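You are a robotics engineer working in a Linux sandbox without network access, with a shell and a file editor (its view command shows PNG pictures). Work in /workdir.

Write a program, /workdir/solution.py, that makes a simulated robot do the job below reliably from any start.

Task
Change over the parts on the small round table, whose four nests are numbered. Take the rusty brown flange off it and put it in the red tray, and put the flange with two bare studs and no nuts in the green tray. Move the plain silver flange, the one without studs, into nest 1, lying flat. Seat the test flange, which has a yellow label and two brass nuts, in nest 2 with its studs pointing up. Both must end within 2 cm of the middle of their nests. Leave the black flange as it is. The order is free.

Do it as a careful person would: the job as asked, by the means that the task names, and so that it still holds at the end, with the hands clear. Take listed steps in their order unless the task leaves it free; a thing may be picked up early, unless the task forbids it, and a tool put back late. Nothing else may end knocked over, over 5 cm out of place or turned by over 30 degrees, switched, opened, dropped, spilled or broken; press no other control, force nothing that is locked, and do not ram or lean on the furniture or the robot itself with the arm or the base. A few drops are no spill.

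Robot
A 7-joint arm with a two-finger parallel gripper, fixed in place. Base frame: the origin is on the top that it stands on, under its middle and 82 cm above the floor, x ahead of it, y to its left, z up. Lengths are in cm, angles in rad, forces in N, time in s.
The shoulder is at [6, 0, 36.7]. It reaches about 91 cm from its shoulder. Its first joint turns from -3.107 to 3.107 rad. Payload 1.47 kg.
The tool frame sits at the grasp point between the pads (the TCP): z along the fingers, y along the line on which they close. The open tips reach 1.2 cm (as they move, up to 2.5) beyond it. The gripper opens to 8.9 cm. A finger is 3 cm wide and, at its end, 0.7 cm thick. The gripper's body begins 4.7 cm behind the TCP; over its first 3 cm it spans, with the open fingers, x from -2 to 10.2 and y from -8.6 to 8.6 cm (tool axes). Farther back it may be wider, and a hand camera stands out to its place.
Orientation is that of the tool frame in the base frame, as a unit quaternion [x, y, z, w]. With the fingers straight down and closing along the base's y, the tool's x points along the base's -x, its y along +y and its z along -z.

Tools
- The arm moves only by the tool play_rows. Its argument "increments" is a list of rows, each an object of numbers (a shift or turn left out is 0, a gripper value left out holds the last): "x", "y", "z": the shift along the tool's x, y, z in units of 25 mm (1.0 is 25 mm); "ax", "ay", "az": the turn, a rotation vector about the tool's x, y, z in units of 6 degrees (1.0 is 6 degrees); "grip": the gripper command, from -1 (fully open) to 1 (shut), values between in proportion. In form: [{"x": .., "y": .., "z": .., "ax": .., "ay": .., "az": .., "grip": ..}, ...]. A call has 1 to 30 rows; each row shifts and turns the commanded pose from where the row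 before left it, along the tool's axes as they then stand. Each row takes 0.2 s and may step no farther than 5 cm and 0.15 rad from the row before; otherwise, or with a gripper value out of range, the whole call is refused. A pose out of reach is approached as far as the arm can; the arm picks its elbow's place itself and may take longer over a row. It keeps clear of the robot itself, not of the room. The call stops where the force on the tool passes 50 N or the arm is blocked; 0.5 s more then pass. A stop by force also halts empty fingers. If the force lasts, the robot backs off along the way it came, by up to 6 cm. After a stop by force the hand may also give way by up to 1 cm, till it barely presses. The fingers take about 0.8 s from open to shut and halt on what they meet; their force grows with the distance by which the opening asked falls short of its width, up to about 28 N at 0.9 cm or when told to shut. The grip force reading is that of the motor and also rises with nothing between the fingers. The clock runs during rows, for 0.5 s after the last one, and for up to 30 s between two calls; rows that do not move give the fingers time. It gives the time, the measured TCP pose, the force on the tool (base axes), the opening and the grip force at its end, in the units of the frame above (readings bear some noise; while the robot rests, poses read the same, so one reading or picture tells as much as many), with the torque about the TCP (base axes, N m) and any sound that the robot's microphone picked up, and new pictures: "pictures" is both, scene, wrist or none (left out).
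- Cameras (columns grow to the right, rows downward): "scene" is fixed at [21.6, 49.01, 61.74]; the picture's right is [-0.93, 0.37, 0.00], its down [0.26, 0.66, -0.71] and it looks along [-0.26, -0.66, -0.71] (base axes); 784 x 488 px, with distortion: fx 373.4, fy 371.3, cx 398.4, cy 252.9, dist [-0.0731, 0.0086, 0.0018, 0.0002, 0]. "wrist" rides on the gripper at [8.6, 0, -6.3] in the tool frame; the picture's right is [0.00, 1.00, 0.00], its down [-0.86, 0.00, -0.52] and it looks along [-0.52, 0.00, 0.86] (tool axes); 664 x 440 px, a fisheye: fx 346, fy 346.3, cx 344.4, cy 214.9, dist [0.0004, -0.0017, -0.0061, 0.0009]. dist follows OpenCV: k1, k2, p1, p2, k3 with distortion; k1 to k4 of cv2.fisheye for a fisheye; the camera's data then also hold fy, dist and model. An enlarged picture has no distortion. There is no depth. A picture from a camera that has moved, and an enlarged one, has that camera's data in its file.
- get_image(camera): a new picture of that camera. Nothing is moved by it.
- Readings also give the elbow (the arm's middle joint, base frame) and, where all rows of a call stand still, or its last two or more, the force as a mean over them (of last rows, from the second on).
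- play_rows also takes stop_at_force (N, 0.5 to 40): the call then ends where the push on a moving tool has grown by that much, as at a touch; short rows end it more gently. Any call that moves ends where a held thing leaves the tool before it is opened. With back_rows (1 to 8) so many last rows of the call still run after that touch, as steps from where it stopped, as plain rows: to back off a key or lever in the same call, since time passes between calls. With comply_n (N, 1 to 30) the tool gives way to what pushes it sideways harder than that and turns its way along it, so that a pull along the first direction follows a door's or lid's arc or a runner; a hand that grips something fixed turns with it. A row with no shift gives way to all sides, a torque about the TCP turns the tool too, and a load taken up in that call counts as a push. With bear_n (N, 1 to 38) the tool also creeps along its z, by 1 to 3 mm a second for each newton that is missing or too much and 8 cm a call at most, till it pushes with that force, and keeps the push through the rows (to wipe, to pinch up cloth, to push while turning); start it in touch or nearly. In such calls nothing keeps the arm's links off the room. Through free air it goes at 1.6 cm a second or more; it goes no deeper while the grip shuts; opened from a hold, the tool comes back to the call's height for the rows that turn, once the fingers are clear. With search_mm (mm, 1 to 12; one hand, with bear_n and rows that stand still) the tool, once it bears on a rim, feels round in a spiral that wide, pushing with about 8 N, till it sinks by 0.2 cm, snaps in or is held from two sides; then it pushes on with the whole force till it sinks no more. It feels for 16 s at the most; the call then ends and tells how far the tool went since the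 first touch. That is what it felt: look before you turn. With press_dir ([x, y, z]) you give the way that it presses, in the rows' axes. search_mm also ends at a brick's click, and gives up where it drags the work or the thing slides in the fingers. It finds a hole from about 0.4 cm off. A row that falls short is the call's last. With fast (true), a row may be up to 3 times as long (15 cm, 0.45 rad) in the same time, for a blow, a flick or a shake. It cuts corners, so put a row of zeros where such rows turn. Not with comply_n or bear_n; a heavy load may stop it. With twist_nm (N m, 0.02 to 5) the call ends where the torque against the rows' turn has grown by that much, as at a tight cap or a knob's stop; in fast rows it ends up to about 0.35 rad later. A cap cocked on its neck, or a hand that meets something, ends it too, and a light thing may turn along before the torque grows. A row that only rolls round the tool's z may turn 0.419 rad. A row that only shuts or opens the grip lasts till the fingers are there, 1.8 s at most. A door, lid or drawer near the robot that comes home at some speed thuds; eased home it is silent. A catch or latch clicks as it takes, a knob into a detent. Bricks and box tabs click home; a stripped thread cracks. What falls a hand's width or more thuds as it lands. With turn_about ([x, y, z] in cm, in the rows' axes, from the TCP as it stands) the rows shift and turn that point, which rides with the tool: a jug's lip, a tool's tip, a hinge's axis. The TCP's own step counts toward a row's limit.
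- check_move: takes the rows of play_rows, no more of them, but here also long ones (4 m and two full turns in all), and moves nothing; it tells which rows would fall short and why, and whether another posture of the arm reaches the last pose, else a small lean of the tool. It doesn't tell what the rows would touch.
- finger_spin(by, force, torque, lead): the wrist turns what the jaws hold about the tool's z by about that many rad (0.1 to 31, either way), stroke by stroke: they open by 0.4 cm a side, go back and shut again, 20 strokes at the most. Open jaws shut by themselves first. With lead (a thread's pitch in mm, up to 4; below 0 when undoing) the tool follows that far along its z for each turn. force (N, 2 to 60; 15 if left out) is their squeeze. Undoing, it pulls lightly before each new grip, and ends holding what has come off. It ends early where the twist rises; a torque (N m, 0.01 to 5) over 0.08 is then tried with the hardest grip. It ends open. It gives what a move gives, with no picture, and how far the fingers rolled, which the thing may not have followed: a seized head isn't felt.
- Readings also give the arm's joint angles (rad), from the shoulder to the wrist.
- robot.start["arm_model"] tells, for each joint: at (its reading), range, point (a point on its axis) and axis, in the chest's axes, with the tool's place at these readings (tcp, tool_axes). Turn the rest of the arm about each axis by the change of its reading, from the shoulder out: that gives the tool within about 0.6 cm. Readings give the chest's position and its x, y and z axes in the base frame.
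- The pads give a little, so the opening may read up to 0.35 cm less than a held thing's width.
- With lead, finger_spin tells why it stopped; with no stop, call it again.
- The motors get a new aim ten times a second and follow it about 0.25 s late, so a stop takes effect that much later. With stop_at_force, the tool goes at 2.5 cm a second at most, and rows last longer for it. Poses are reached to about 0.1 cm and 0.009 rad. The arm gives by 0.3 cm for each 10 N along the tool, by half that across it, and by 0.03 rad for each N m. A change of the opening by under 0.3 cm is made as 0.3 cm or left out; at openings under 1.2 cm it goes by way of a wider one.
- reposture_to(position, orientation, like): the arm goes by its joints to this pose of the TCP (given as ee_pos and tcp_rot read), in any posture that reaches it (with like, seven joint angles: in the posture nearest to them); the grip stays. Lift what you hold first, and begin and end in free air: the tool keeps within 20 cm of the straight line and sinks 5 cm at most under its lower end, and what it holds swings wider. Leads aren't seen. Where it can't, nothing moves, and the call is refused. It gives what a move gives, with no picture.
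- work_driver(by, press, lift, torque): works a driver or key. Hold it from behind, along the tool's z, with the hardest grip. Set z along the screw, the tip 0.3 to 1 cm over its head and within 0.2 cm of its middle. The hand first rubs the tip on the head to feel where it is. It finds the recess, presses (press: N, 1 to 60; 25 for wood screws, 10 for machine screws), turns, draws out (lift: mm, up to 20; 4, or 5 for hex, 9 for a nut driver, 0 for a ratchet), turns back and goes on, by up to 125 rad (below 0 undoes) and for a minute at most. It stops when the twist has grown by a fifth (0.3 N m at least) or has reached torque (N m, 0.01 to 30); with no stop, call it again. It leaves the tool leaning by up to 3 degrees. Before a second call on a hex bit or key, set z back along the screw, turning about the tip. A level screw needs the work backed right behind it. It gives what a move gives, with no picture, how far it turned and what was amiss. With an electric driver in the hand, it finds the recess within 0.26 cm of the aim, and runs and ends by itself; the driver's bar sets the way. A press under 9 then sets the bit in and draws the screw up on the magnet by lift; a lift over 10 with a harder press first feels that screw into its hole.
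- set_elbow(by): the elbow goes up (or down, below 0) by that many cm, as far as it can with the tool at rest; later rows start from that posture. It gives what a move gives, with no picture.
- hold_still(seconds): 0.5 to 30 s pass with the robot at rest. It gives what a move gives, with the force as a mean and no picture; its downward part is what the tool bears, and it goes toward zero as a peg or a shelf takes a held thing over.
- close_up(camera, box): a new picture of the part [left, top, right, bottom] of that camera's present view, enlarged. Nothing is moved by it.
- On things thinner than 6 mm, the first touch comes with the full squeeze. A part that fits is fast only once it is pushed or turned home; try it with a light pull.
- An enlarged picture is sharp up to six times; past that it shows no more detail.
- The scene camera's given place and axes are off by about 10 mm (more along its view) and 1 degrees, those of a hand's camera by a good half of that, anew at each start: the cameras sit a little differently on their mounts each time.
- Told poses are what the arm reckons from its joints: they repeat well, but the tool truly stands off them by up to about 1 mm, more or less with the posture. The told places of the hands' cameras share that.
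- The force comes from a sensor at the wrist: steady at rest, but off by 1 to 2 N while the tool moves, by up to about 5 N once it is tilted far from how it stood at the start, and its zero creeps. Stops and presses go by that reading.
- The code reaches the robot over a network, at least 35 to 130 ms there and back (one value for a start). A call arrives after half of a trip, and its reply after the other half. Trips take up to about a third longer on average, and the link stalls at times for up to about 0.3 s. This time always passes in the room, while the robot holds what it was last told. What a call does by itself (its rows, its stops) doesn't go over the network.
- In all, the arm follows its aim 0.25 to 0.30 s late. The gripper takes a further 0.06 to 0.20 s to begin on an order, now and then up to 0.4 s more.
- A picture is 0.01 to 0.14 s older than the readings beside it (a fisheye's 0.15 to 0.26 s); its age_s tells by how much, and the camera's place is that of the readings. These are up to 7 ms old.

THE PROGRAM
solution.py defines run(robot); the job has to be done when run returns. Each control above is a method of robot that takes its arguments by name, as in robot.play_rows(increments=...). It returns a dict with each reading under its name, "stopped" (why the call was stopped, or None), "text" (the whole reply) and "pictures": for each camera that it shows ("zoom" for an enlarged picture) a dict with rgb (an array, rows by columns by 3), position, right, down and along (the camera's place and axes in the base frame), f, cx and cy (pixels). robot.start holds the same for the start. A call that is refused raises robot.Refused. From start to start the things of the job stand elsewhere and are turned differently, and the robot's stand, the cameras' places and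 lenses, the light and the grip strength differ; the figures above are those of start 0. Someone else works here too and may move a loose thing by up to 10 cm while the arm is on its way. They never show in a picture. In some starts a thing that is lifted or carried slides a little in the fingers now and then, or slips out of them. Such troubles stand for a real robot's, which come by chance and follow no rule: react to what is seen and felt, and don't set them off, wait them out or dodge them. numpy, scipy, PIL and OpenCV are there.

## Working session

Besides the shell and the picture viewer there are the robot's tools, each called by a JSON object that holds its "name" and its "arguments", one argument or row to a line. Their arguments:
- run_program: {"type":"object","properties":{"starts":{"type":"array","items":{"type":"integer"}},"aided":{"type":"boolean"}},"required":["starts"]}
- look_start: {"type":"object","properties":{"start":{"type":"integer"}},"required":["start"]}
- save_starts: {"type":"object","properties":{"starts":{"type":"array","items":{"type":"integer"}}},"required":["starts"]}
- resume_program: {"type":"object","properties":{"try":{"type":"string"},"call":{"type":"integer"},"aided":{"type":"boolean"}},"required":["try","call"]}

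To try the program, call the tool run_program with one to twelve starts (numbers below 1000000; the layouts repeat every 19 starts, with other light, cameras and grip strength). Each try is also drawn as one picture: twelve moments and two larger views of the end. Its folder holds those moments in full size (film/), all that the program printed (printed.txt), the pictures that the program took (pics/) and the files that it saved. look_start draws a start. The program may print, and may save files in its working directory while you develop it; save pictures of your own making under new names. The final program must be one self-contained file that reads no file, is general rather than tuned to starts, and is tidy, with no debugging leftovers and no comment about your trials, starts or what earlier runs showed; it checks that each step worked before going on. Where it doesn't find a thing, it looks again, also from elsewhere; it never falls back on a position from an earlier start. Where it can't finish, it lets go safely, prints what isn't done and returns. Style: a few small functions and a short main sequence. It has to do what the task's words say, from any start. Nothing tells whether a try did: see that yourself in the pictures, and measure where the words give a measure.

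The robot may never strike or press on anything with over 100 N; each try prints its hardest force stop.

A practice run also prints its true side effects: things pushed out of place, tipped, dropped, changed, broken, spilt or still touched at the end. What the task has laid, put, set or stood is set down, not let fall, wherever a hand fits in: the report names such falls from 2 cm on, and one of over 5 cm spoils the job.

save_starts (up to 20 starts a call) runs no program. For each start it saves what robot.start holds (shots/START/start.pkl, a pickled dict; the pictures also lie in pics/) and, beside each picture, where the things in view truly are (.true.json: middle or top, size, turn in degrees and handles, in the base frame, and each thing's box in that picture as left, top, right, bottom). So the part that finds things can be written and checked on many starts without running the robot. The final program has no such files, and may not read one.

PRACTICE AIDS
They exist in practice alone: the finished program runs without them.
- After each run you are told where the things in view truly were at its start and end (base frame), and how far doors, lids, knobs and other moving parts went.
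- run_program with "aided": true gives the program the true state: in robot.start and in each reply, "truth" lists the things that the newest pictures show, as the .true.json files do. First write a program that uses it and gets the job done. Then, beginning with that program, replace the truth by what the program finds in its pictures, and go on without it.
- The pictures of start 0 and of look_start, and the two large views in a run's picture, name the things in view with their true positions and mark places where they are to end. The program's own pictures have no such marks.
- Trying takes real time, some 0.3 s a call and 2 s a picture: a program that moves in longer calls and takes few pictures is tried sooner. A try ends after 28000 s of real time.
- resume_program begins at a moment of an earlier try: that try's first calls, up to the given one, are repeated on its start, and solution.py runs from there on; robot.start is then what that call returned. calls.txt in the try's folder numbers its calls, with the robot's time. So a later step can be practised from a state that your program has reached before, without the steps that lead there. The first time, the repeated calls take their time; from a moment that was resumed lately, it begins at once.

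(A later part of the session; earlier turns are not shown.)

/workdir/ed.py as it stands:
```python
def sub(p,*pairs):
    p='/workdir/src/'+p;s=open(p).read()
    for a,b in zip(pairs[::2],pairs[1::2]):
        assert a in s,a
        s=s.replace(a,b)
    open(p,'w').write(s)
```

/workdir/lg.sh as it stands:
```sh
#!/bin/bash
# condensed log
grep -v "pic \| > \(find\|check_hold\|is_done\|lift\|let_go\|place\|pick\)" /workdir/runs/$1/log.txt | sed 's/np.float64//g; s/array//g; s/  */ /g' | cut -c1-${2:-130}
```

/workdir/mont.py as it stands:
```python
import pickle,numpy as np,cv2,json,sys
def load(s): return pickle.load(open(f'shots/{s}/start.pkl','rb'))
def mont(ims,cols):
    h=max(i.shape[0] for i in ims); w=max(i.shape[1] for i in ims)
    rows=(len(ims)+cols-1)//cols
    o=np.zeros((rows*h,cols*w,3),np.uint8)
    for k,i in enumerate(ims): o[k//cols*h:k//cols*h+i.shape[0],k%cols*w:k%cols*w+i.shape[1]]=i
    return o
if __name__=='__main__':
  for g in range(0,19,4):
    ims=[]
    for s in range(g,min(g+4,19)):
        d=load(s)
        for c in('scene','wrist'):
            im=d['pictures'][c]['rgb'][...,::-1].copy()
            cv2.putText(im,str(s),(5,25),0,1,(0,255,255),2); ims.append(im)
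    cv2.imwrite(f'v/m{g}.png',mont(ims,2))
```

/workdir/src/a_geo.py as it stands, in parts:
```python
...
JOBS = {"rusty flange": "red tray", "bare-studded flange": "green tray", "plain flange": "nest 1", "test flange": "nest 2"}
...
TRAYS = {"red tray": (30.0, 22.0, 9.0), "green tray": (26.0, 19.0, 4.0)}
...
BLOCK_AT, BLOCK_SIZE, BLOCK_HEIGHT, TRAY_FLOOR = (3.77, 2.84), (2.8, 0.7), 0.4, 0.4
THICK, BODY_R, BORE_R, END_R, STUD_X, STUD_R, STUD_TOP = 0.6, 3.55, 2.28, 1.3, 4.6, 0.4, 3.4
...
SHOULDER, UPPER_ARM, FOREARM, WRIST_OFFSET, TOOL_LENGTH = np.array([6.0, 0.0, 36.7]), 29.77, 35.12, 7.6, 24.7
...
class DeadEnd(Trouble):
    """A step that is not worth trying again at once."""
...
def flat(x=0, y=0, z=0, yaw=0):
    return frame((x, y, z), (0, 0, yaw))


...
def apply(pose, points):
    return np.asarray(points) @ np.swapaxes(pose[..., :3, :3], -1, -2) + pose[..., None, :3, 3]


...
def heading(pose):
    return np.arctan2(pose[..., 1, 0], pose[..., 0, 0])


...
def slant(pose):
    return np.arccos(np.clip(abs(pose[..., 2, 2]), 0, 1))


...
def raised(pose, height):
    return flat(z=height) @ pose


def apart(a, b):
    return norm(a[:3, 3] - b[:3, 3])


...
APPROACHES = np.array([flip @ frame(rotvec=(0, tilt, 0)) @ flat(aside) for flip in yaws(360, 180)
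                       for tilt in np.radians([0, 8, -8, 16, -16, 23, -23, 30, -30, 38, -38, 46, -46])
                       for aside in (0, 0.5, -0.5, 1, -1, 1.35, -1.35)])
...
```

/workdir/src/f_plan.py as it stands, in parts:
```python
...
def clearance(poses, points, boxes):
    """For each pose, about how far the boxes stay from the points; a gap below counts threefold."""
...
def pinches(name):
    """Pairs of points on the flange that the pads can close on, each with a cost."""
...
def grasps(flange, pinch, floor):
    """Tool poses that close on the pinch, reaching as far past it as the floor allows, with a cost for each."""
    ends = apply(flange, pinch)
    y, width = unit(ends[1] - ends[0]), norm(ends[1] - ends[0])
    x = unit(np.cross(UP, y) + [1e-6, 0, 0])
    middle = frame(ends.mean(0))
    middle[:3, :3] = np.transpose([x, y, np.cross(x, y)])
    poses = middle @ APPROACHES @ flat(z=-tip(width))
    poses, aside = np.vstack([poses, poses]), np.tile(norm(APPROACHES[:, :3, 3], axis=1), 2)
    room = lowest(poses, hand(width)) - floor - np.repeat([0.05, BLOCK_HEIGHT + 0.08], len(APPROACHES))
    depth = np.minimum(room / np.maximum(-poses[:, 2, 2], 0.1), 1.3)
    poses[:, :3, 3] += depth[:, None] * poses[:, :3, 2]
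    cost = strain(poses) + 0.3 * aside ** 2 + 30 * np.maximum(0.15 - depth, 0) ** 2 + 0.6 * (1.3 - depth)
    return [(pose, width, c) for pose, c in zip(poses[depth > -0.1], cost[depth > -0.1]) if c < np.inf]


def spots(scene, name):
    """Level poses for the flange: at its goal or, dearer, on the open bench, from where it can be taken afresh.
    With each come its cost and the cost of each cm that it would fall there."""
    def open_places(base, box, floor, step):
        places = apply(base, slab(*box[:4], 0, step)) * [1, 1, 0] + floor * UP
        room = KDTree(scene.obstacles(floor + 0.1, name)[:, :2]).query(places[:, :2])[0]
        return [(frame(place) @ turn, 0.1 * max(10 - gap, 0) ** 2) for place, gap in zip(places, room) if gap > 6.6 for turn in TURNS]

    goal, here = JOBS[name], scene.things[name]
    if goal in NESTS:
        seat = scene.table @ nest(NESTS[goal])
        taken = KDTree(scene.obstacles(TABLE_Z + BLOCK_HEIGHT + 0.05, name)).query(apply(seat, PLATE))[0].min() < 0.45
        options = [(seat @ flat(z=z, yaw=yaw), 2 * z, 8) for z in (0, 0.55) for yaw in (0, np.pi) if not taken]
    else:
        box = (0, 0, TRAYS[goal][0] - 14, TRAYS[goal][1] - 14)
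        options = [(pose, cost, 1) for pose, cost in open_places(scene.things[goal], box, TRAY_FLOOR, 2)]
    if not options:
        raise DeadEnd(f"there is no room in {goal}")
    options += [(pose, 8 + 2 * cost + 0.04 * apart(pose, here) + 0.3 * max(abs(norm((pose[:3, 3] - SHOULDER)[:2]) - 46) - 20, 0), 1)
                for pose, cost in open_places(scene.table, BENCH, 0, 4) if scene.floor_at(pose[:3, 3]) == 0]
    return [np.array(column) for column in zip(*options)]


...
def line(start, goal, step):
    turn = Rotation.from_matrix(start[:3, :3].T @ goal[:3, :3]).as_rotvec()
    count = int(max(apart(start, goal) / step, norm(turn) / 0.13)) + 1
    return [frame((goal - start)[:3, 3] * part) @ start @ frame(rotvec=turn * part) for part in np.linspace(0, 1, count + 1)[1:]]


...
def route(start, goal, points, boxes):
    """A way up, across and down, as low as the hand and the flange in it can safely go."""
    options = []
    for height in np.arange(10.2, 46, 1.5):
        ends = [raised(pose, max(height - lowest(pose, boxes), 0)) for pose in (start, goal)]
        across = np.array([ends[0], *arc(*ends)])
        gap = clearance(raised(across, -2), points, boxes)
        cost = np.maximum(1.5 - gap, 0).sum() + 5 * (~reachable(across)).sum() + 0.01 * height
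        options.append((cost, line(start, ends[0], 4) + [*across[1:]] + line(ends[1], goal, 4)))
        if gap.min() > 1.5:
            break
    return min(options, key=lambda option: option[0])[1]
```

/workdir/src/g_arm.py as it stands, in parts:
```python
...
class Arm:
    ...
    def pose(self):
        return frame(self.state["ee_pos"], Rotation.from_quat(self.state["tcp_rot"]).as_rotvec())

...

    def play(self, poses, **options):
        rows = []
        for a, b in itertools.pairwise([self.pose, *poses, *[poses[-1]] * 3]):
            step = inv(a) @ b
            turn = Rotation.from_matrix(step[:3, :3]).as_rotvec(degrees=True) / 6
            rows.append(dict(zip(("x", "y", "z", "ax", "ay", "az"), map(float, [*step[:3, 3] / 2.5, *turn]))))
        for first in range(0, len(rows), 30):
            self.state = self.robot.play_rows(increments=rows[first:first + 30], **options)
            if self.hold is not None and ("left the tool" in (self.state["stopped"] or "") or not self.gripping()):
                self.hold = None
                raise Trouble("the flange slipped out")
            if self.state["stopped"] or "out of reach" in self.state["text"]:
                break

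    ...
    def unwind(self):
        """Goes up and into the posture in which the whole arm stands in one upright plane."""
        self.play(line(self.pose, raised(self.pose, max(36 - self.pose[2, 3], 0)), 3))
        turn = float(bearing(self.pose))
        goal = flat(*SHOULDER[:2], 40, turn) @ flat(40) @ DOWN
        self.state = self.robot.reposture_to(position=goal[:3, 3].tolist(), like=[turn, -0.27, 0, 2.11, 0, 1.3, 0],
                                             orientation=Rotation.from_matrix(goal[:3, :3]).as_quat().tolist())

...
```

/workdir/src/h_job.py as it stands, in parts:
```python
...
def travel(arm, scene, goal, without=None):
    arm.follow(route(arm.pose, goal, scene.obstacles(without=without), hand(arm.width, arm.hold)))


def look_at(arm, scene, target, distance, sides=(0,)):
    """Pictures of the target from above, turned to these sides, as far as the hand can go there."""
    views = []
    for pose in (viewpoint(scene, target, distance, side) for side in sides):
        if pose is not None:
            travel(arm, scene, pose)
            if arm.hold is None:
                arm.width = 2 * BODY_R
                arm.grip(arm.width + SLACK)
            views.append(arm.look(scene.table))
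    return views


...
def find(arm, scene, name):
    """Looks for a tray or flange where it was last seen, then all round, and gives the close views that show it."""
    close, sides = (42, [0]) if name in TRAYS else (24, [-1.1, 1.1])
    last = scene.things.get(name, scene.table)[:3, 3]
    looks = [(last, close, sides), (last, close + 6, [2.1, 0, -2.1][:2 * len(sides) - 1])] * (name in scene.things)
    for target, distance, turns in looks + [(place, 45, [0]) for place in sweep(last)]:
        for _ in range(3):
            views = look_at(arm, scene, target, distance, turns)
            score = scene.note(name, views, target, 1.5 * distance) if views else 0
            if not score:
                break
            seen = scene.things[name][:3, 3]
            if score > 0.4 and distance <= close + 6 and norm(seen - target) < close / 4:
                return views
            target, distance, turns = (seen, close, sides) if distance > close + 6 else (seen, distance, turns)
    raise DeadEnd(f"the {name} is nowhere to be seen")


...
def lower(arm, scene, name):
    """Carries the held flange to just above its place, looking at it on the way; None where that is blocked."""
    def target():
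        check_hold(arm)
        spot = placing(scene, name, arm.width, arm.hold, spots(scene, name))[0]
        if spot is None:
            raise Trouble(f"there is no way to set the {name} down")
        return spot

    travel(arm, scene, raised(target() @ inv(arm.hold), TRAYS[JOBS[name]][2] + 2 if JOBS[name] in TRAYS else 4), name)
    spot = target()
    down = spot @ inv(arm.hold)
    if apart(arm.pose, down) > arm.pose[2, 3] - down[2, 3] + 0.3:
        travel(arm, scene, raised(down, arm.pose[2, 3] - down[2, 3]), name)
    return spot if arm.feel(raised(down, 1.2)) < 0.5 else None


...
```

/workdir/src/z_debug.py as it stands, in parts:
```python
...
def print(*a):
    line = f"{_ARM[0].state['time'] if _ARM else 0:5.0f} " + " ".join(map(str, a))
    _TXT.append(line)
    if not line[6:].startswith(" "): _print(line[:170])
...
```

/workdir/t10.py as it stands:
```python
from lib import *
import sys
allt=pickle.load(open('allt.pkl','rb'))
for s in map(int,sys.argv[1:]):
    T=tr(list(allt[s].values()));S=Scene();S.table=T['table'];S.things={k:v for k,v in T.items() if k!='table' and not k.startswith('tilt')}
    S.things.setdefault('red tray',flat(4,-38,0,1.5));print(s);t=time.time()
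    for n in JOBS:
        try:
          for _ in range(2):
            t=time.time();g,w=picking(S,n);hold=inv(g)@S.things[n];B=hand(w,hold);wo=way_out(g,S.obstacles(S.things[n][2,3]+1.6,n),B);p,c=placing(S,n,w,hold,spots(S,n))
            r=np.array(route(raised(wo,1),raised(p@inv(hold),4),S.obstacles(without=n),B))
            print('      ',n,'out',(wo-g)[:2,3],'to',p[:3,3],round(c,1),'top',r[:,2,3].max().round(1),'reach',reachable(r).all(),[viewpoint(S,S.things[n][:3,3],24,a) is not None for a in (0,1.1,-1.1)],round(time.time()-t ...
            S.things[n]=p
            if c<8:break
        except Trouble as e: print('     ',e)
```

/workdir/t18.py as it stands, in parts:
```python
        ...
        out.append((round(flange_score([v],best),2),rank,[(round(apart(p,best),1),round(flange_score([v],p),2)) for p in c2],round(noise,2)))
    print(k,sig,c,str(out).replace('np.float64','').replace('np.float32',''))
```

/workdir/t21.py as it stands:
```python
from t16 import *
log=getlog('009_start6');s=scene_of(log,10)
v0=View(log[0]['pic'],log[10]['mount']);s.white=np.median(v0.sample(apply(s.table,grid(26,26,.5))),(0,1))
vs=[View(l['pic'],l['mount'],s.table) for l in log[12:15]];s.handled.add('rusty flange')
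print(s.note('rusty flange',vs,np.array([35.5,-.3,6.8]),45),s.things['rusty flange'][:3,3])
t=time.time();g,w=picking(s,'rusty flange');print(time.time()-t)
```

```bash
cd /workdir; ./lg.sh 010_start16 150 | head -48; echo; ./lg.sh 010_start13 150 | head -32
```

```text
 22 find_table ([67.66, -41.5, 6.8, 89.74, 0.0], ([0.12, 0.24, 0.4 ]), {'red tray': [32.47, -1.77, -0.0, 107.14, 0.0], 'green tray': [92.79, -18.77, 0
 36 find [36.03, -2.89, 0.0, 92.32, 0.0]
 46 find [66.68, -30.21, 7.11, 25.55, 3.21]
 46 grasp cost 1.4 ((7.1), (1.1), ([ 67.2, -30.1, 9. , 25.8, -0. , 3. ]))
 60 check_hold ([-0.68, 0.03, 2.0, -26.2, 2.33], 7.16, [0.1, 0.0, -1.7])
 65 check_hold ([-0.77, -0.02, 2.36, -22.34, 2.4], 7.08, [0.3, -0.2, -1.6])
 67 ! stopped in row 4: the held thing left the tool; the commanded pose is now the measured one [] [36.66, -4.05, 13.44] [0.2, 0.1, 0.0] [-0.525, -0.
 67 Trouble: the flange slipped out
 78 find [35.93, -2.84, 0.0, 92.35, 0.0]
 86 find [37.51, -3.4, 0.37, 154.01, 0.85]
 86 grasp cost 1.0 ((7.1), (1.0), ([ 37.1, -3.1, 2.4, -38.4, 0. , -0.8]))
 102 check_hold ([0.37, 0.01, 2.04, 161.69, 0.33], 7.16, [-0.2, -0.1, -1.7])
 105 check_hold ([0.37, -0.03, 2.08, 161.64, 0.68], 7.16, [0.0, 0.0, -1.8])
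 110 check_hold ([0.36, -0.01, 2.08, 161.68, 0.29], 7.16, [-0.1, -0.1, -1.7])
 115 felt short 1.1 [35.89, -6.58, 2.54] [0.0, -0.1, -1.6]
 127 find [36.25, -6.88, 0.39, 150.35, 0.56]
 131 find [35.94, -2.83, 0.0, 92.28, 0.0]
 131 is_done True
 135 find [92.53, -18.69, 0.0, 175.29, 0.0]
 145 find [54.91, -41.16, 6.89, 90.35, 0.77]
 145 grasp cost 7.2 ((7.1), (3.7), ([ 54.8, -40.8, 9.3, -40.9, 38. , -0.1]))
 166 check_hold ([-1.41, -0.06, 2.18, -168.52, 37.94], 7.2, [-0.5, 0.1, -2.8])
 171 check_hold ([-1.36, -0.01, 2.22, -168.08, 39.76], 7.2, [-0.1, -0.4, -2.7])
 175 check_hold ([-1.3, 0.02, 2.21, -167.64, 41.25], 7.2, [-0.1, -0.2, -2.8])
 179 felt short 1.06 [86.15, -17.96, 3.0] [0.5, -0.3, -1.8]
 192 find [86.59, -18.18, 0.44, 149.6, 0.51]
 196 find [92.59, -18.7, 0.0, 175.21, 0.0]
 196 is_done True
 209 find [78.09, -37.69, 6.83, 88.64, 1.97]
 209 grasp cost 6.3 ((7.1), (3.6), ([ 78.1, -37.6, 9.4, -36.7, 38. , 1.4]))
 223 felt short 0.16 [78.12, -37.67, 10.11] [-0.4, 0.0, -2.1]
 225 check_hold ([-1.7, -0.07, 2.02, -148.92, 39.4], 7.12, [-0.5, 0.0, -2.3])
 229 check_hold ([-1.66, 0.02, 1.98, -148.13, 39.38], 7.12, [0.3, -0.4, -1.9])
 232 check_hold ([-1.6, 0.01, 2.0, -148.91, 38.0], 7.12, [0.2, -0.6, -1.9])
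 237 felt short 0.94 [67.6, -28.74, 9.34] [0.2, -0.5, 0.4]
 251 find [67.64, -28.7, 6.88, -0.49, 0.78]
 251 seat [ 0.01 -0.03 0.08 0.14 0.78]
 251 is_done True
 266 find [83.65, 5.25, 0.02, -0.65, 0.1]
 266 grasp cost 3.6 ((7.1), (2.4), ([84.2, 5.2, 2.4, -4.5, 23. , -0.1]))
 281 check_hold ([-1.66, 0.02, 2.02, -0.69, 24.94], 7.08, [0.0, -0.3, -2.7])
 284 ! stopped in row 11: the held thing left the tool; the commanded pose is now the measured one [] [75.74, -19.8, 14.55] [-0.4, -0.1, -0.1] [-0.133
 284 Trouble: the flange slipped out
 307 fallen 0.59 [ 72.8 -18. 2.3 42.9]
 307 find [73.18, -17.9, 2.77, 106.22, 42.94]
 307 grasp cost 21.2 ((0.6), (5.6), ([ 69.8, -17.5, 5.3, -63.6, 5.4, -47.1]))
 341 check_hold ([0.85, -0.23, 4.12, -179.58, 89.94], 0.6, [0.2, -0.5, -3.1])
 347 check_hold ([0.85, -0.23, 4.12, -179.58, 89.94], 0.6, [-0.7, 0.2, -3.2])

 22 find_table ([76.98, 18.47, 6.8, 134.87, 0.0], ([ 0.01, -0.42, -0.43]), {'red tray': [37.68, 16.28, 0.0, 172.8, 0.0], 'green tray': [65.58, 51.85, 
 35 find [32.59, 24.19, 0.0, 57.46, 0.0]
 44 find [67.94, 27.52, 6.88, 44.54, 0.98]
 44 grasp cost 0.6 ((7.1), (0.7), ([67.9, 27.5, 8.8, 20.6, -0. , 0.6]))
 58 check_hold ([-0.04, -0.04, 1.88, -0.09, 0.16], 7.12, [0.0, -0.1, -1.9])
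 61 ! stopped in row 14: the held thing left the tool; the commanded pose is now the measured one [] [32.45, 21.51, 13.39] [-0.2, -0.1, -0.1] [0.07, -
 61 Trouble: the flange slipped out
 71 find [32.68, 23.86, 0.0, 57.67, 0.0]
 80 find [36.48, 21.52, 0.45, 31.63, 0.24]
 80 grasp cost 3.5 ((1.8), (3.6), ([34.3, 23.1, 3. , 15. , -0. , 0.1]))
 95 check_hold ([-0.1, 2.48, 2.64, 22.41, 1.46], 2.17, [-0.2, -0.1, -2.2])
 97 ! stopped in row 4: the held thing left the tool; the commanded pose is now the measured one [] [33.79, 23.99, 13.25] [-0.3, -0.2, -0.2] [0.773, 0
 97 Trouble: the flange slipped out
 108 find [32.81, 23.78, 0.0, 57.59, 0.0]
 116 find [32.74, 19.91, 0.42, 156.25, 0.32]
 116 grasp cost 1.0 ((7.1), (1.1), ([ 32.7, 19.9, 2.3, 119.6, 0. , -0.2]))
 131 check_hold ([-0.07, 0.15, 1.86, 0.22, 0.55], 7.09, [-0.2, -0.2, -1.9])
 136 check_hold ([-0.16, -0.04, 1.8, 0.33, 0.44], 7.09, [-0.1, -0.1, -1.9])
 142 check_hold ([-0.19, -0.05, 1.86, 0.28, 0.41], 7.09, [-0.2, -0.1, -1.6])
 146 felt short 0.99 [30.84, 20.54, 2.32] [-0.3, -0.2, -1.7]
 158 find [30.71, 20.58, 0.4, 30.26, 0.53]
 162 find [32.8, 23.77, 0.0, 57.62, 0.0]
 162 is_done True
 165 find [65.57, 51.32, 0.0, 100.77, 0.0]
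 175 find [67.59, 13.71, 6.93, 65.06, 1.1]
 175 grasp cost 2.6 ((7.1), (1.2), ([67.7, 14. , 9. , 52.4, 8. , 0.7]))
 188 check_hold ([-0.69, -0.04, 2.16, -0.11, 8.38], 7.12, [0.0, -0.1, -2.3])
 192 check_hold ([-0.79, -0.05, 2.15, -0.23, 8.75], 7.12, [-0.2, -0.1, -2.4])
 196 check_hold ([-0.81, -0.05, 2.18, -0.34, 8.66], 7.12, [-0.1, -0.2, -2.1])
 200 felt short 0.92 [64.62, 45.12, 2.66] [-0.5, -0.3, -1.3]
 213 find [64.34, 45.06, 0.43, 29.51, 0.35]
 217 find [65.58, 51.31, 0.0, 100.77, 0.0]
```

```bash
cd /workdir; sed -n 18,52p runs/010_start16/calls.txt | cut -c1-150; cat t14.py; python t14.py 010_start16 | head -12; ./lg.sh 009_start3 130 | grep -v check_hold | sed -n 8,22p
```

```text
18 53.6 s get_image
19 56.1 s play_rows
20 57.4 s play_rows
21 59.1 s play_rows
22 60.5 s play_rows
23 60.7 s get_image
24 65.2 s play_rows
25 65.3 s get_image
26 66.7 s play_rows
27 68.0 s play_rows
28 71.2 s play_rows
29 73.7 s play_rows
30 75.2 s reposture_to
31 77.5 s play_rows
32 77.6 s get_image
33 81.3 s play_rows
34 81.4 s get_image
35 86.3 s play_rows
36 86.5 s get_image
37 91.5 s play_rows
38 95.0 s play_rows
39 95.2 s get_image
40 97.7 s play_rows
41 99.0 s play_rows
42 100.7 s play_rows
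43 102.1 s play_rows
44 102.2 s get_image
45 104.9 s play_rows
46 105.0 s get_image
47 110.3 s play_rows
48 110.5 s get_image
49 112.0 s play_rows
50 114.7 s play_rows
51 115.8 s play_rows
52 119.0 s play_rows
from lib import *
import sys
# true hold vs estimated hold
for run in sys.argv[1:]:
  for i,l in enumerate(getlog(run)):
    if l['hold'] is not None and l['truth']:
        f=l['pose']@l['hold']
        t=min([t for t in l['truth'] if 'flange' in t['name']],key=lambda t:norm(np.array(t['centre'])-f[:3,3]))
        c=apply(f,[[0,0,t['size'][2]/2]])[0]
        print(i,t['name'][:8],'true-est(before fit)',(np.array(t['centre'])-c).round(2),'tilt true',t['tilt'],'est',np.degrees(slant(f)).round(1))
7 rusty fl true-est(before fit) [-0.23 -0.05 -0.05] tilt true 3 est 3.2
8 rusty fl true-est(before fit) [-0.07  0.01 -0.29] tilt true 1 est 0.3
13 rusty fl true-est(before fit) [-0.11  0.07  0.07] tilt true 0 est 0.9
14 rusty fl true-est(before fit) [-0.05 -0.08 -0.05] tilt true 1 est 0.2
15 rusty fl true-est(before fit) [-0.08 -0.08  0.09] tilt true 1 est 0.3
23 bare stu true-est(before fit) [ 0.01  0.02 -0.08] tilt true 0 est 0.7
24 bare stu true-est(before fit) [-0.05 -0.16 -0.  ] tilt true 0 est 0.4
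25 bare stu true-est(before fit) [-0.15 -0.1   0.07] tilt true 1 est 0.2
33 zinc-pla true-est(before fit) [-0.11  0.   -0.08] tilt true 0 est 1.8
34 zinc-pla true-est(before fit) [-0.04 -0.03  0.2 ] tilt true 2 est 0.2
35 zinc-pla true-est(before fit) [-0.04  0.01  0.1 ] tilt true 2 est 0.4
42 studded  true-est(before fit) [-0.11 -0.18 -0.05] tilt true 0 est 0.1
 88 find [27.87, -23.49, 5.07, 92.6, 0.37]
 88 grasp cost 1.1 ((7.1), (0.1), ([ 27.9, -23.5, 5.9, -31.4, 0. , 0.2]))
 130 felt short 0.99 [3.12, -31.79, 2.28] [0.1, -0.3, -2.0]
 142 find [2.98, -31.87, 0.41, 60.91, 0.32]
 146 find [6.83, -30.52, 0.0, 17.66, 0.0]
 146 is_done True
 156 find [23.68, 40.02, 0.0, 98.24, 0.0]
 166 find [41.98, 3.94, 7.02, 103.67, 4.39]
 166 grasp cost 1.5 ((7.1), (1.4), ([41.9, 4.5, 9.1, 78.7, -0. , 4.1]))
 176 felt short 0.12 [41.85, 4.55, 8.98] [0.4, -0.4, -0.3]
 186 test drop of bare-studded flange at [31.9 34. 12.4]
 186 Trouble: test drop
 196 find [23.86, 40.11, 0.0, 98.71, 0.0]
 215 find [29.61, 39.82, 0.44, 87.57, 0.9]
 215 grasp cost 3.6 ((2.4), (3.6), ([ 27.6, 42. , 3. , -20.1, 0. , -0. ]))
```

```bash
cd /workdir; cat > t22.py <<'E'
from lib import *
import sys,re
# per carry: true flange centre in the tool frame at each picture, and how the carry ended
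for run in sys.argv[1:]:
    if not os.path.exists(f'runs/{run}/log.pkl'): continue
    log=pickle.load(open(f'runs/{run}/log.pkl','rb'));out=[];cur=''
    for l in open(f'runs/{run}/log.txt'):
        m=re.search(r"> pick \['(.*)'\]",l)
        if m: out.append(cur);cur=m[1][:5]+':'
        m=re.search(r"pic (\d+) check_hold",l)
        if m:
            e=log[int(m[1])]
            if e['truth'] and e['hold'] is not None:
                f=e['pose']@e['hold'];t=min([t for t in e['truth'] if 'flange' in t['name']],key=lambda t:norm(np.array(t['centre'])-f[:3,3]))
                c=apply(inv(e['pose']),[np.array(t['centre'])-f[:3,2]*(t['size'][2]/2-.3)])[0];cur+=f' ({c[0]:.1f},{c[2]:.2f})'
        if 'slipped out' in l: cur+=' OUT'
        m=re.search(r"^ *(\d+) ! stopped in row (\d+): the held.*?\[\] (\[.*?\])",l)
        if m: cur+=f' t{m[1]} r{m[2]} z{eval(m[3])[2]}'
    print(run);print('\n'.join('   '+o for o in out[1:]+[cur]))
E
python t22.py 007_start0 007_start7 010_start13 010_start15 010_start16
```

```text
007_start0
   rusty: (0.1,1.29) (0.1,1.57) (0.1,1.63) (0.2,1.64) (0.2,1.61)
   bare-: (-0.4,1.43) (-0.4,1.87) (-0.4,1.82)
   plain: (0.0,1.62) t157 r13 z12.59 OUT
   plain: (0.2,1.26) (0.0,1.34) (0.2,1.30)
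   test : (0.2,1.86) t285 r17 z12.61 OUT
007_start7
   rusty: (-0.0,1.60) t58 r19 z13.56 OUT
   rusty:
   rusty:
   rusty:
   bare-: (-0.1,1.40) t168 r19 z13.42 OUT
   bare-: (0.0,1.58) t203 r4 z11.89 OUT
   bare-: (0.0,1.75) (-0.0,1.74) (0.0,1.71)
   plain: (0.1,1.67) t275 r10 z12.51 OUT
   plain: (1.1,1.30) (1.1,1.34) (1.1,1.38)
   test : (0.8,1.75) (0.9,1.87) (0.9,1.92)
   rusty:
   rusty:
   rusty:
   rusty:
010_start13
   rusty: (0.0,1.58) t61 r14 z13.39 OUT
   rusty: (0.0,2.36) t97 r4 z13.25 OUT
   rusty: (-0.1,1.59) (-0.1,1.61) (-0.2,1.61)
   bare-: (-0.5,1.92) (-0.5,1.86) (-0.6,1.84)
   plain: (-1.2,1.77) (-1.2,1.82) (-1.2,1.76)
010_start15
   rusty: (0.1,1.61) (0.1,1.61) (0.1,1.65)
   bare-: (-0.5,1.77) (-0.5,1.72) (-0.6,1.80)
   plain: (-0.1,1.70) (0.0,1.68) (0.1,1.62)
   test : (-2.2,2.56) t237 r3 z10.78 OUT
   test : (-1.4,1.73) (-1.4,1.69) (-1.4,1.73)
010_start16
   rusty: (-0.8,1.68) (-0.7,1.99) t67 r4 z13.44 OUT
   rusty: (0.3,1.69) (0.4,1.79) (0.4,1.69)
   bare-: (-1.1,1.96) (-1.2,1.95) (-1.2,1.87)
   plain: (-1.5,1.89) (-1.4,1.60) (-1.4,1.65)
   test : (-1.6,1.71) t284 r11 z14.55 OUT
   test : (0.8,4.04) (0.4,4.53) (0.4,4.54)
   test : (-0.2,1.73) t391 r4 z12.36 OUT
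   test : (-0.1,1.67) (-0.0,1.71) (-0.1,1.65)
```

```bash
cd /workdir; ./lg.sh 010_start16 130 | tail -n +49 | head -22; echo; ./lg.sh 010_start15 130 | grep -A22 "find \[90"
```

```text
 350 check_hold ([0.85, -0.23, 4.12, -179.58, 89.94], 0.6, [-0.6, 0.1, -3.3])
 354 felt short 1.34 [68.57, -7.61, 5.5] [-0.9, 0.2, -2.6]
 358 is_done False
 374 find [69.32, -10.36, 0.05, -4.88, 0.88]
 374 grasp cost 1.1 ((7.1), (0.6), ([ 69.3, -10.3, 2. , 4.4, -0. , 0.4]))
 389 check_hold ([-0.25, 0.05, 2.09, -0.65, 0.34], 7.12, [-0.2, -0.2, -2.7])
 391 ! stopped in row 4: the held thing left the tool; the commanded pose is now the measured one [] [69.33, -10.75, 12.36] [-0.2,
 391 Trouble: the flange slipped out
 414 find [69.07, -11.75, 0.07, -3.74, 1.31]
 414 grasp cost 1.1 ((7.1), (0.7), ([ 69.1, -11.7, 2. , 6.8, -0. , 0.6]))
 429 check_hold ([-0.23, 0.06, 2.03, -0.33, 0.17], 7.08, [-0.3, -0.4, -2.6])
 436 check_hold ([-0.25, 0.14, 2.03, -0.41, 0.47], 7.08, [-0.3, -0.2, -2.6])
 438 check_hold ([-0.26, 0.12, 2.03, -0.13, 0.5], 7.08, [-0.4, -0.2, -2.4])
 443 felt short 0.96 [54.85, -41.36, 8.82] [-0.7, -0.1, -1.6]
 459 find [54.98, -41.48, 6.91, 89.63, 1.31]
 459 seat [-0.06 0.11 0.11 0.18 1.31]
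 459 is_done True
 471 find [36.24, -6.86, 0.37, 150.38, 0.83]
 475 find [35.98, -2.82, 0.0, 92.32, 0.0]
 475 is_done True
 485 find [87.01, -18.28, 0.44, 149.99, 0.61]
 489 find [93.28, -18.81, 0.0, 175.95, 0.0]

 219 find [90.15, -2.76, -0.02, -0.09, 0.8]
 219 grasp cost 9.0 ((1.8), (6.6), ([89.4, -0.1, 2.9, -0.1, 46. , -0.1]))
 235 check_hold ([-2.48, 2.89, 2.87, 11.96, 30.07], 1.39, [-0.1, 1.1, -2.9])
 237 ! stopped in row 3: the held thing left the tool; the commanded pose is now the measured one [] [89.27, -0.33, 10.78] [0.4, 0
 237 Trouble: the flange slipped out
 264 find [89.33, -3.35, 0.04, 169.66, 1.76]
 264 grasp cost 6.0 ((7.1), (3.6), ([89.1, -3.3, 2.5, -7.7, 46. , 0.4]))
 278 felt short 0.13 [89.17, -3.33, 3.21] [0.2, 1.0, -3.4]
 279 check_hold ([-1.78, 0.18, 1.76, -179.57, 46.68], 7.08, [0.3, 1.4, -3.4])
 287 check_hold ([-1.67, 0.18, 1.89, -179.51, 46.28], 7.08, [0.2, 0.8, -3.2])
 289 check_hold ([-1.69, 0.16, 1.83, -179.75, 47.55], 7.08, [0.6, 1.0, -3.1])
 294 felt short 1.05 [34.82, -41.23, 9.35] [0.3, 1.1, -2.6]
 306 find [34.64, -41.65, 6.9, 89.87, 0.57]
 306 seat [0.06 0.05 0.1 0.09 0.57]
 306 is_done True
 318 find [33.67, 0.25, 0.41, 30.03, 0.36]
 322 find [32.44, -3.66, 0.0, 73.0, 0.0]
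 322 is_done True
 331 find [65.88, -8.36, 0.46, 0.34, 0.54]
 335 find [66.15, -10.31, 0.0, 103.81, 0.0]
 335 is_done True
 344 find [47.54, -28.95, 6.88, -0.73, 0.92]
 344 seat [-0.2 0.1 0.08 0.61 0.92]
```

View /workdir/runs/010_start16/film.png

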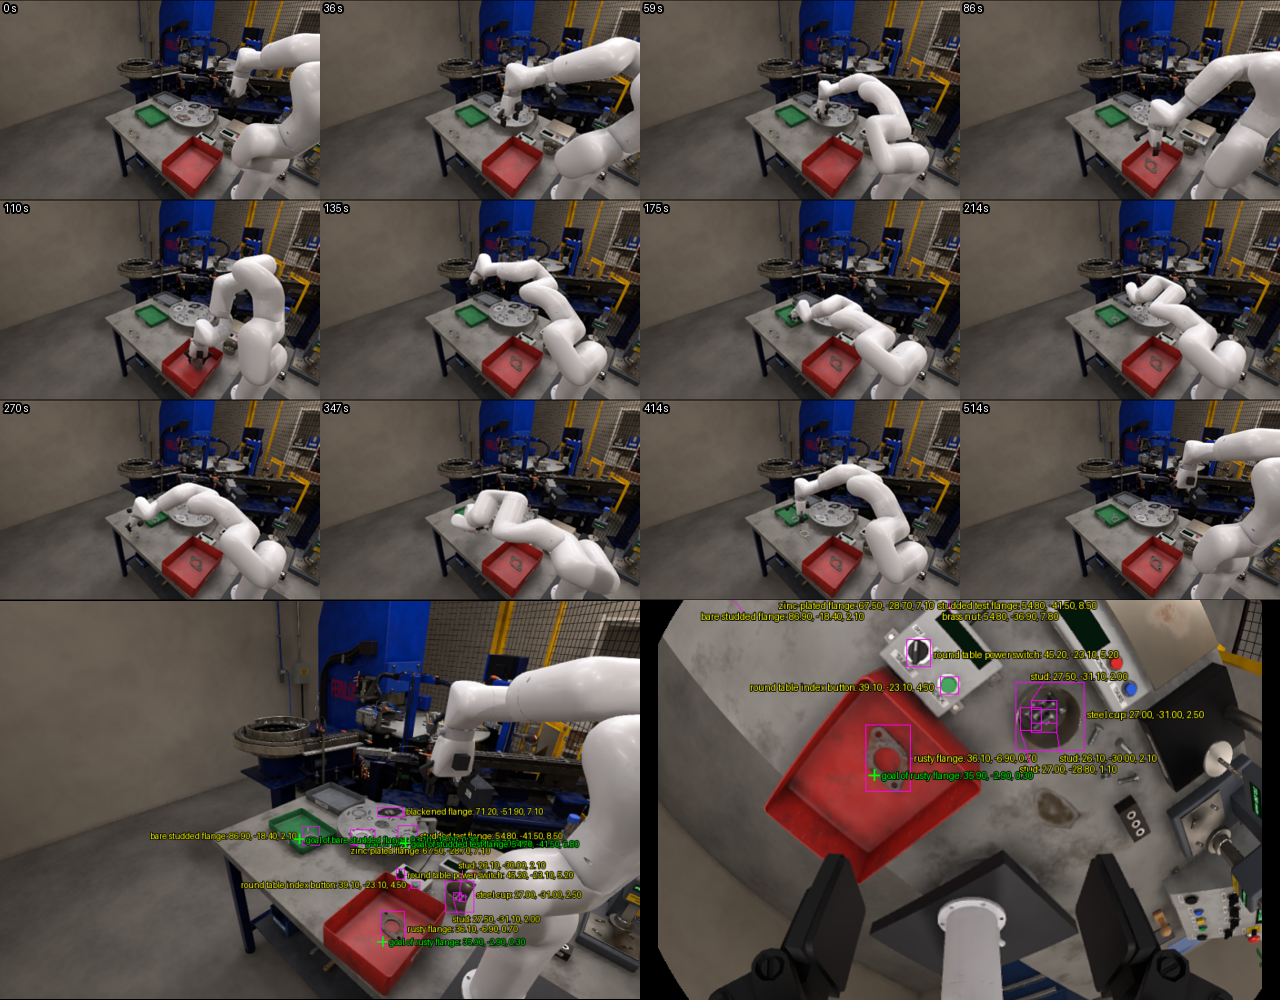

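```bash
cd /workdir; python - <<'E'
from ed import sub
sub('a_geo.py','38, -38, 46, -46])','38, -38, 46, -46, 52, -52])')
sub('f_plan.py','np.repeat([0.05, BLOCK_HEIGHT + 0.08], len(APPROACHES))','np.repeat([-0.02, BLOCK_HEIGHT + 0.05], len(APPROACHES))',
'30 * np.maximum(0.15 - depth, 0) ** 2','30 * np.maximum(0.3 - depth, 0) ** 2',
'''    """A way up, across and down, as low as the hand and the flange in it can safely go."""
    options = []
''','''    """A short straight way if that is free, else one up, across and down, as low as the hand and its load can safely go."""
    direct, options = line(start, goal, 2), []
    if len(direct) < 7 and clearance(raised(np.array(direct), -0.6), points, boxes).min() > 0.5:
        return direct
''')
sub('h_job.py','''        if pose is not None:
            travel(arm, scene, pose)
''','''        if pose is not None:
            if arm.hold is None and arm.twisted():
                arm.unwind()
            travel(arm, scene, pose)
''',
'''    travel(arm, scene, raised(target() @ inv(arm.hold), TRAYS[JOBS[name]][2] + 2 if JOBS[name] in TRAYS else 4), name)
''','''    down, rim = target() @ inv(arm.hold), TRAYS[JOBS[name]][2] + 0.4 if JOBS[name] in TRAYS else 4
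    travel(arm, scene, raised(down, 1.8 if apart(arm.pose, down) < 10 else rim), name)
''')
sub('g_arm.py','''    def play(self''','''    def twisted(self):
        return (np.abs(self.state["joint angles"][0:5:2]) > [2.4, 1.7, 1.7]).any()

    def play(self''')
sub('h_job.py','raise DeadEnd(f"the {name} is nowhere to be seen")','raise DeadEnd(f"the {name} is nowhere to be seen within reach")')
E
./build.sh; python t10.py 0 3 15 16 7 2>&1 | sed 's/np.float64//g; s/array//g; s/  */ /g' | cut -c1-140
```

```text
1071 solution.py
0
 grasp cost 0.7 ((7.1), (0.5), ([30.9, -2.6, 8.6, 60. , 0. , 0. ]))
 rusty flange out [0. 0.] to [ 6. -34.2 0.72] 0.3 top 13.6 reach True [True, True, True] 0.2 s
 grasp cost 0.9 ((7.1), (0.5), ([ 44.7, -11.2, 8.6, -47.9, 0. , 0. ]))
 bare-studded flange out [0. 0.] to [20.66 27.4 0.72] 0.4 top 15.1 reach True [True, True, True] 0.2 s
 grasp cost 0.9 ((7.1), (0.6), ([ 41.5, 10.3, 8.6, -16.2, 0. , 0. ]))
 plain flange out [0. 0.] to [28.7 -2.5 6.82] 0.3 top 12.7 reach True [True, True, True] 0.1 s
 grasp cost 1.1 ((7.1), (0.7), ([ -6.1, 31.6, 1.8, -30. , 0. , 0. ]))
 test flange out [0. 0.] to [ 41.5 -15.3 6.82] 0.5 top 13.6 reach True [True, True, True] 0.2 s
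3
 grasp cost 1.8 ((7.1), (0.7), ([ 28.9, 19. , 8.6, -39.7, 0. , 0. ]))
 rusty flange out [0. 0.] to [ 5.2 -31.22 0.72] 0.3 top 15.1 reach True [True, True, True] 0.4 s
 grasp cost 3.1 ((7.1), (1.1), ([42.1, 4.9, 8.6, 77.3, 0. , 0. ]))
 bare-studded flange out [ 0. -1.] to [23.62 41.88 0.62] 0.2 top 13.6 reach True [True, True, True] 0.5 s
 grasp cost 2.2 ((7.1), (0.9), ([ 38.5, 32.8, 8.6, -19.2, 0. , 0. ]))
 plain flange out [0. 0.] to [28.7 17.5 7.37] 1.4 top 13.2 reach True [True, True, True] 0.2 s
 grasp cost 1.1 ((7.1), (0.7), ([ 0.1, 41.2, 1.8, -17.1, 0. , 0. ]))
 test flange out [0. 0.] to [41.5 4.7 6.82] 0.5 top 13.6 reach True [True, True, True] 0.3 s
15
 grasp cost 0.6 ((7.1), (0.6), ([ 47.5, -28.7, 8.6, 34.7, 0. , 0. ]))
 rusty flange out [0. 0.] to [33.87 0.13 0.42] -0.0 top 13.6 reach True [True, True, True] 0.2 s
 grasp cost 2.0 ((7.1), (1.6), ([ 34.7, -41.5, 8.8, -34.7, 8. , 0. ]))
 bare-studded flange out [0. 0.] to [65.82 -8.16 0.42] 0.4 top 12.3 reach True [True, True, True] 0.2 s
 grasp cost 0.8 ((7.1), (0.7), ([ 60.3, -41.5, 8.6, -52.6, 0. , 0. ]))
 plain flange out [0. 0.] to [ 47.5 -28.7 6.82] 0.1 top 12.7 reach True [True, True, True] 0.1 s
 grasp cost 9.3 ((1.8), (6.6), ([ 88.7, -4.8, 2.8, -19.2, 46. , 0. ]))
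 test flange out [0. 0.] to [ 34.7 -41.5 6.82] 2.8 top 14.9 reach True [True, True, True] 0.5 s
16
 grasp cost 1.2 ((7.1), (0.8), ([ 67. , -30.2, 8.6, 26.3, 0. , 0. ]))
 rusty flange out [0. 0.] to [36. -4.9 0.62] 0.2 top 13.6 reach True [True, True, True] 0.3 s
 grasp cost 6.3 ((7.1), (3.3), ([ 54.8, -41.3, 9.2, -31.8, 38. , 0. ]))
 bare-studded flange out [0. 0.] to [ 86.42 -18.28 0.42] 3.0 top 14.4 reach True [True, True, True] 4.0 s
 grasp cost 6.7 ((7.1), (3.4), ([ 77.9, -37.8, 9.2, -37.3, 38. , 0. ]))
 plain flange out [0. 0.] to [ 67.5 -28.7 6.82] 3.1 top 14.4 reach True [True, True, True] 0.2 s
 grasp cost 3.7 ((7.1), (2.4), ([84.1, 5.2, 2.3, -3.8, 23. , 0. ]))
 test flange out [0. 0.] to [ 54.7 -41.5 6.82] 1.4 top 14.2 reach True [True, True, True] 0.4 s
7
 grasp cost 0.7 ((7.1), (0.7), ([ 31.3, 13.2, 8.6, -68.6, 0. , 0. ]))
 rusty flange out [0. 0.] to [ 6.41 -32.93 0.42] -0.0 top 13.6 reach True [True, True, True] 0.2 s
 grasp cost 1.4 ((7.1), (0.9), ([ 44.5, 8.4, 8.6, -83.3, 0. , 0. ]))
 bare-studded flange out [-1. 0.] to [ 3.54 53.8 0.62] 0.2 top 13.6 reach True [True, True, True] 0.2 s
 grasp cost 0.8 ((7.1), (0.6), ([ 41.5, 30.3, 8.6, -40.5, 0. , 0. ]))
 plain flange out [0. 0.] to [28.7 17.5 6.82] 0.2 top 12.7 reach True [True, True, True] 0.2 s
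 grasp cost 3.1 ((7.1), (1.5), ([ 5.2, 24.7, 2. , -10.9, -8. , 0. ]))
 test flange out [0. 3.] to [41.5 4.7 7.37] 1.7 top 15.3 reach True [True, True, True] 0.5 s
```

```bash
cd /workdir; cat > t23.py <<'E'
from lib import *
import lib
f=flat(90.3,-2.6,0,np.pi)
lib.reachable=lambda p:np.ones(p.shape[:-2],bool)
def span(poses):
    back = SHOULDER - poses[..., :3, 3] + TOOL_LENGTH * poses[..., :3, 2]
    axial = (back * poses[..., :3, 2]).sum(-1)
    return np.hypot(axial, np.sqrt((back ** 2).sum(-1) - axial ** 2) - WRIST_OFFSET)
pinch,_=next(pinches('test flange'))
R={}
for p,w,c in grasps(f,pinch,0):
    if p[0,2]>0: R.setdefault((round(np.degrees(slant(p))),round(np.degrees(abs(heading(p))))),[]).append((round(float(span(p)),2),round(c,1)))
for k in sorted(R):
    if k[0]>35: print(k,R[k])
print(UPPER_ARM+FOREARM)
E
python t23.py | sed 's/np.float64//g'; grep "pic" runs/010_start15/log.txt | grep -A3 "pick<" | tail -5 | cut -c1-160
```

```text
(38, 0) [(65.77, (5.5)), (66.19, (3.1))]
(46, 0) [(64.7, (7.3)), (65.17, (3.6))]
(52, 0) [(64.89, (3.9))]
64.89
--
  272   pic 40 pick<transfer [88.1, -3.16, 3.37, -10.25, 46.01] elbow [35.49, 2.59, 33.4] J [0.1, 1.5, -0.3, 0.9, 0.3, 0.0, 0.1]
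  279   pic 41 check_hold<target<lower<place [89.19, -3.22, 3.8, -9.77, 45.9] elbow [35.31, 1.8, 31.8] J [0.1, 1.6, -0.3, 0.7, 0.3, 0.1, 0.1]
  287   pic 42 check_hold<target<lower<place [34.7, -41.44, 13.29, -90.36, 46.86] elbow [28.8, -2.11, 55.69] J [0.0, 0.7, -0.6, 2.4, 0.9, -0.4, 0.3]
  289   pic 43 check_hold<place<transfer [34.69, -41.4, 10.49, -90.37, 46.32] elbow [29.92, -3.72, 54.09] J [-0.0, 0.8, -0.6, 2.4, 0.8, -0.5, 0.4]
```

```bash
cd /workdir; python - <<'E'
from ed import sub
sub('f_plan.py','''    return [(pose, width, c) for pose''','''    if BORE_R / 2 < width < 2 * BODY_R - 0.1:
        cost += 8 * slant(inv(flange) @ poses)
    return [(pose, width, c) for pose''',
'0.04 * apart(pose, here) + 0.3 * max(abs(norm((pose[:3, 3] - SHOULDER)[:2]) - 46) - 20, 0)','0.06 * apart(pose, here) + 0.3 * max(abs(norm((pose[:3, 3] - SHOULDER)[:2]) - 50) - 24, 0)')
E
./build.sh; python t10.py 15 2>&1 | sed 's/np.float64//g; s/array//g; s/  */ /g' | cut -c1-140 | tail -4; python t21.py | tail -2
```

```text
1073 solution.py
 grasp cost 0.8 ((7.1), (0.7), ([ 60.3, -41.5, 8.6, -52.6, 0. , 0. ]))
 plain flange out [0. 0.] to [ 47.5 -28.7 6.82] 0.1 top 12.7 reach True [True, True, True] 0.1 s
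 grasp cost 15.7 ((1.8), (13.0), ([ 88.7, -4.8, 2.8, -19.2, 46. , 0. ]))
 test flange out [0. 0.] to [ 34.7 -41.5 6.82] 2.8 top 14.9 reach True [True, True, True] 0.5 s
   grasp cost 11.2 (np.float64(1.8), np.float64(8.8), array([38.8, -3.3,  2.9, 83.3, 16. ,  1.1]))
0.8066093921661377
```

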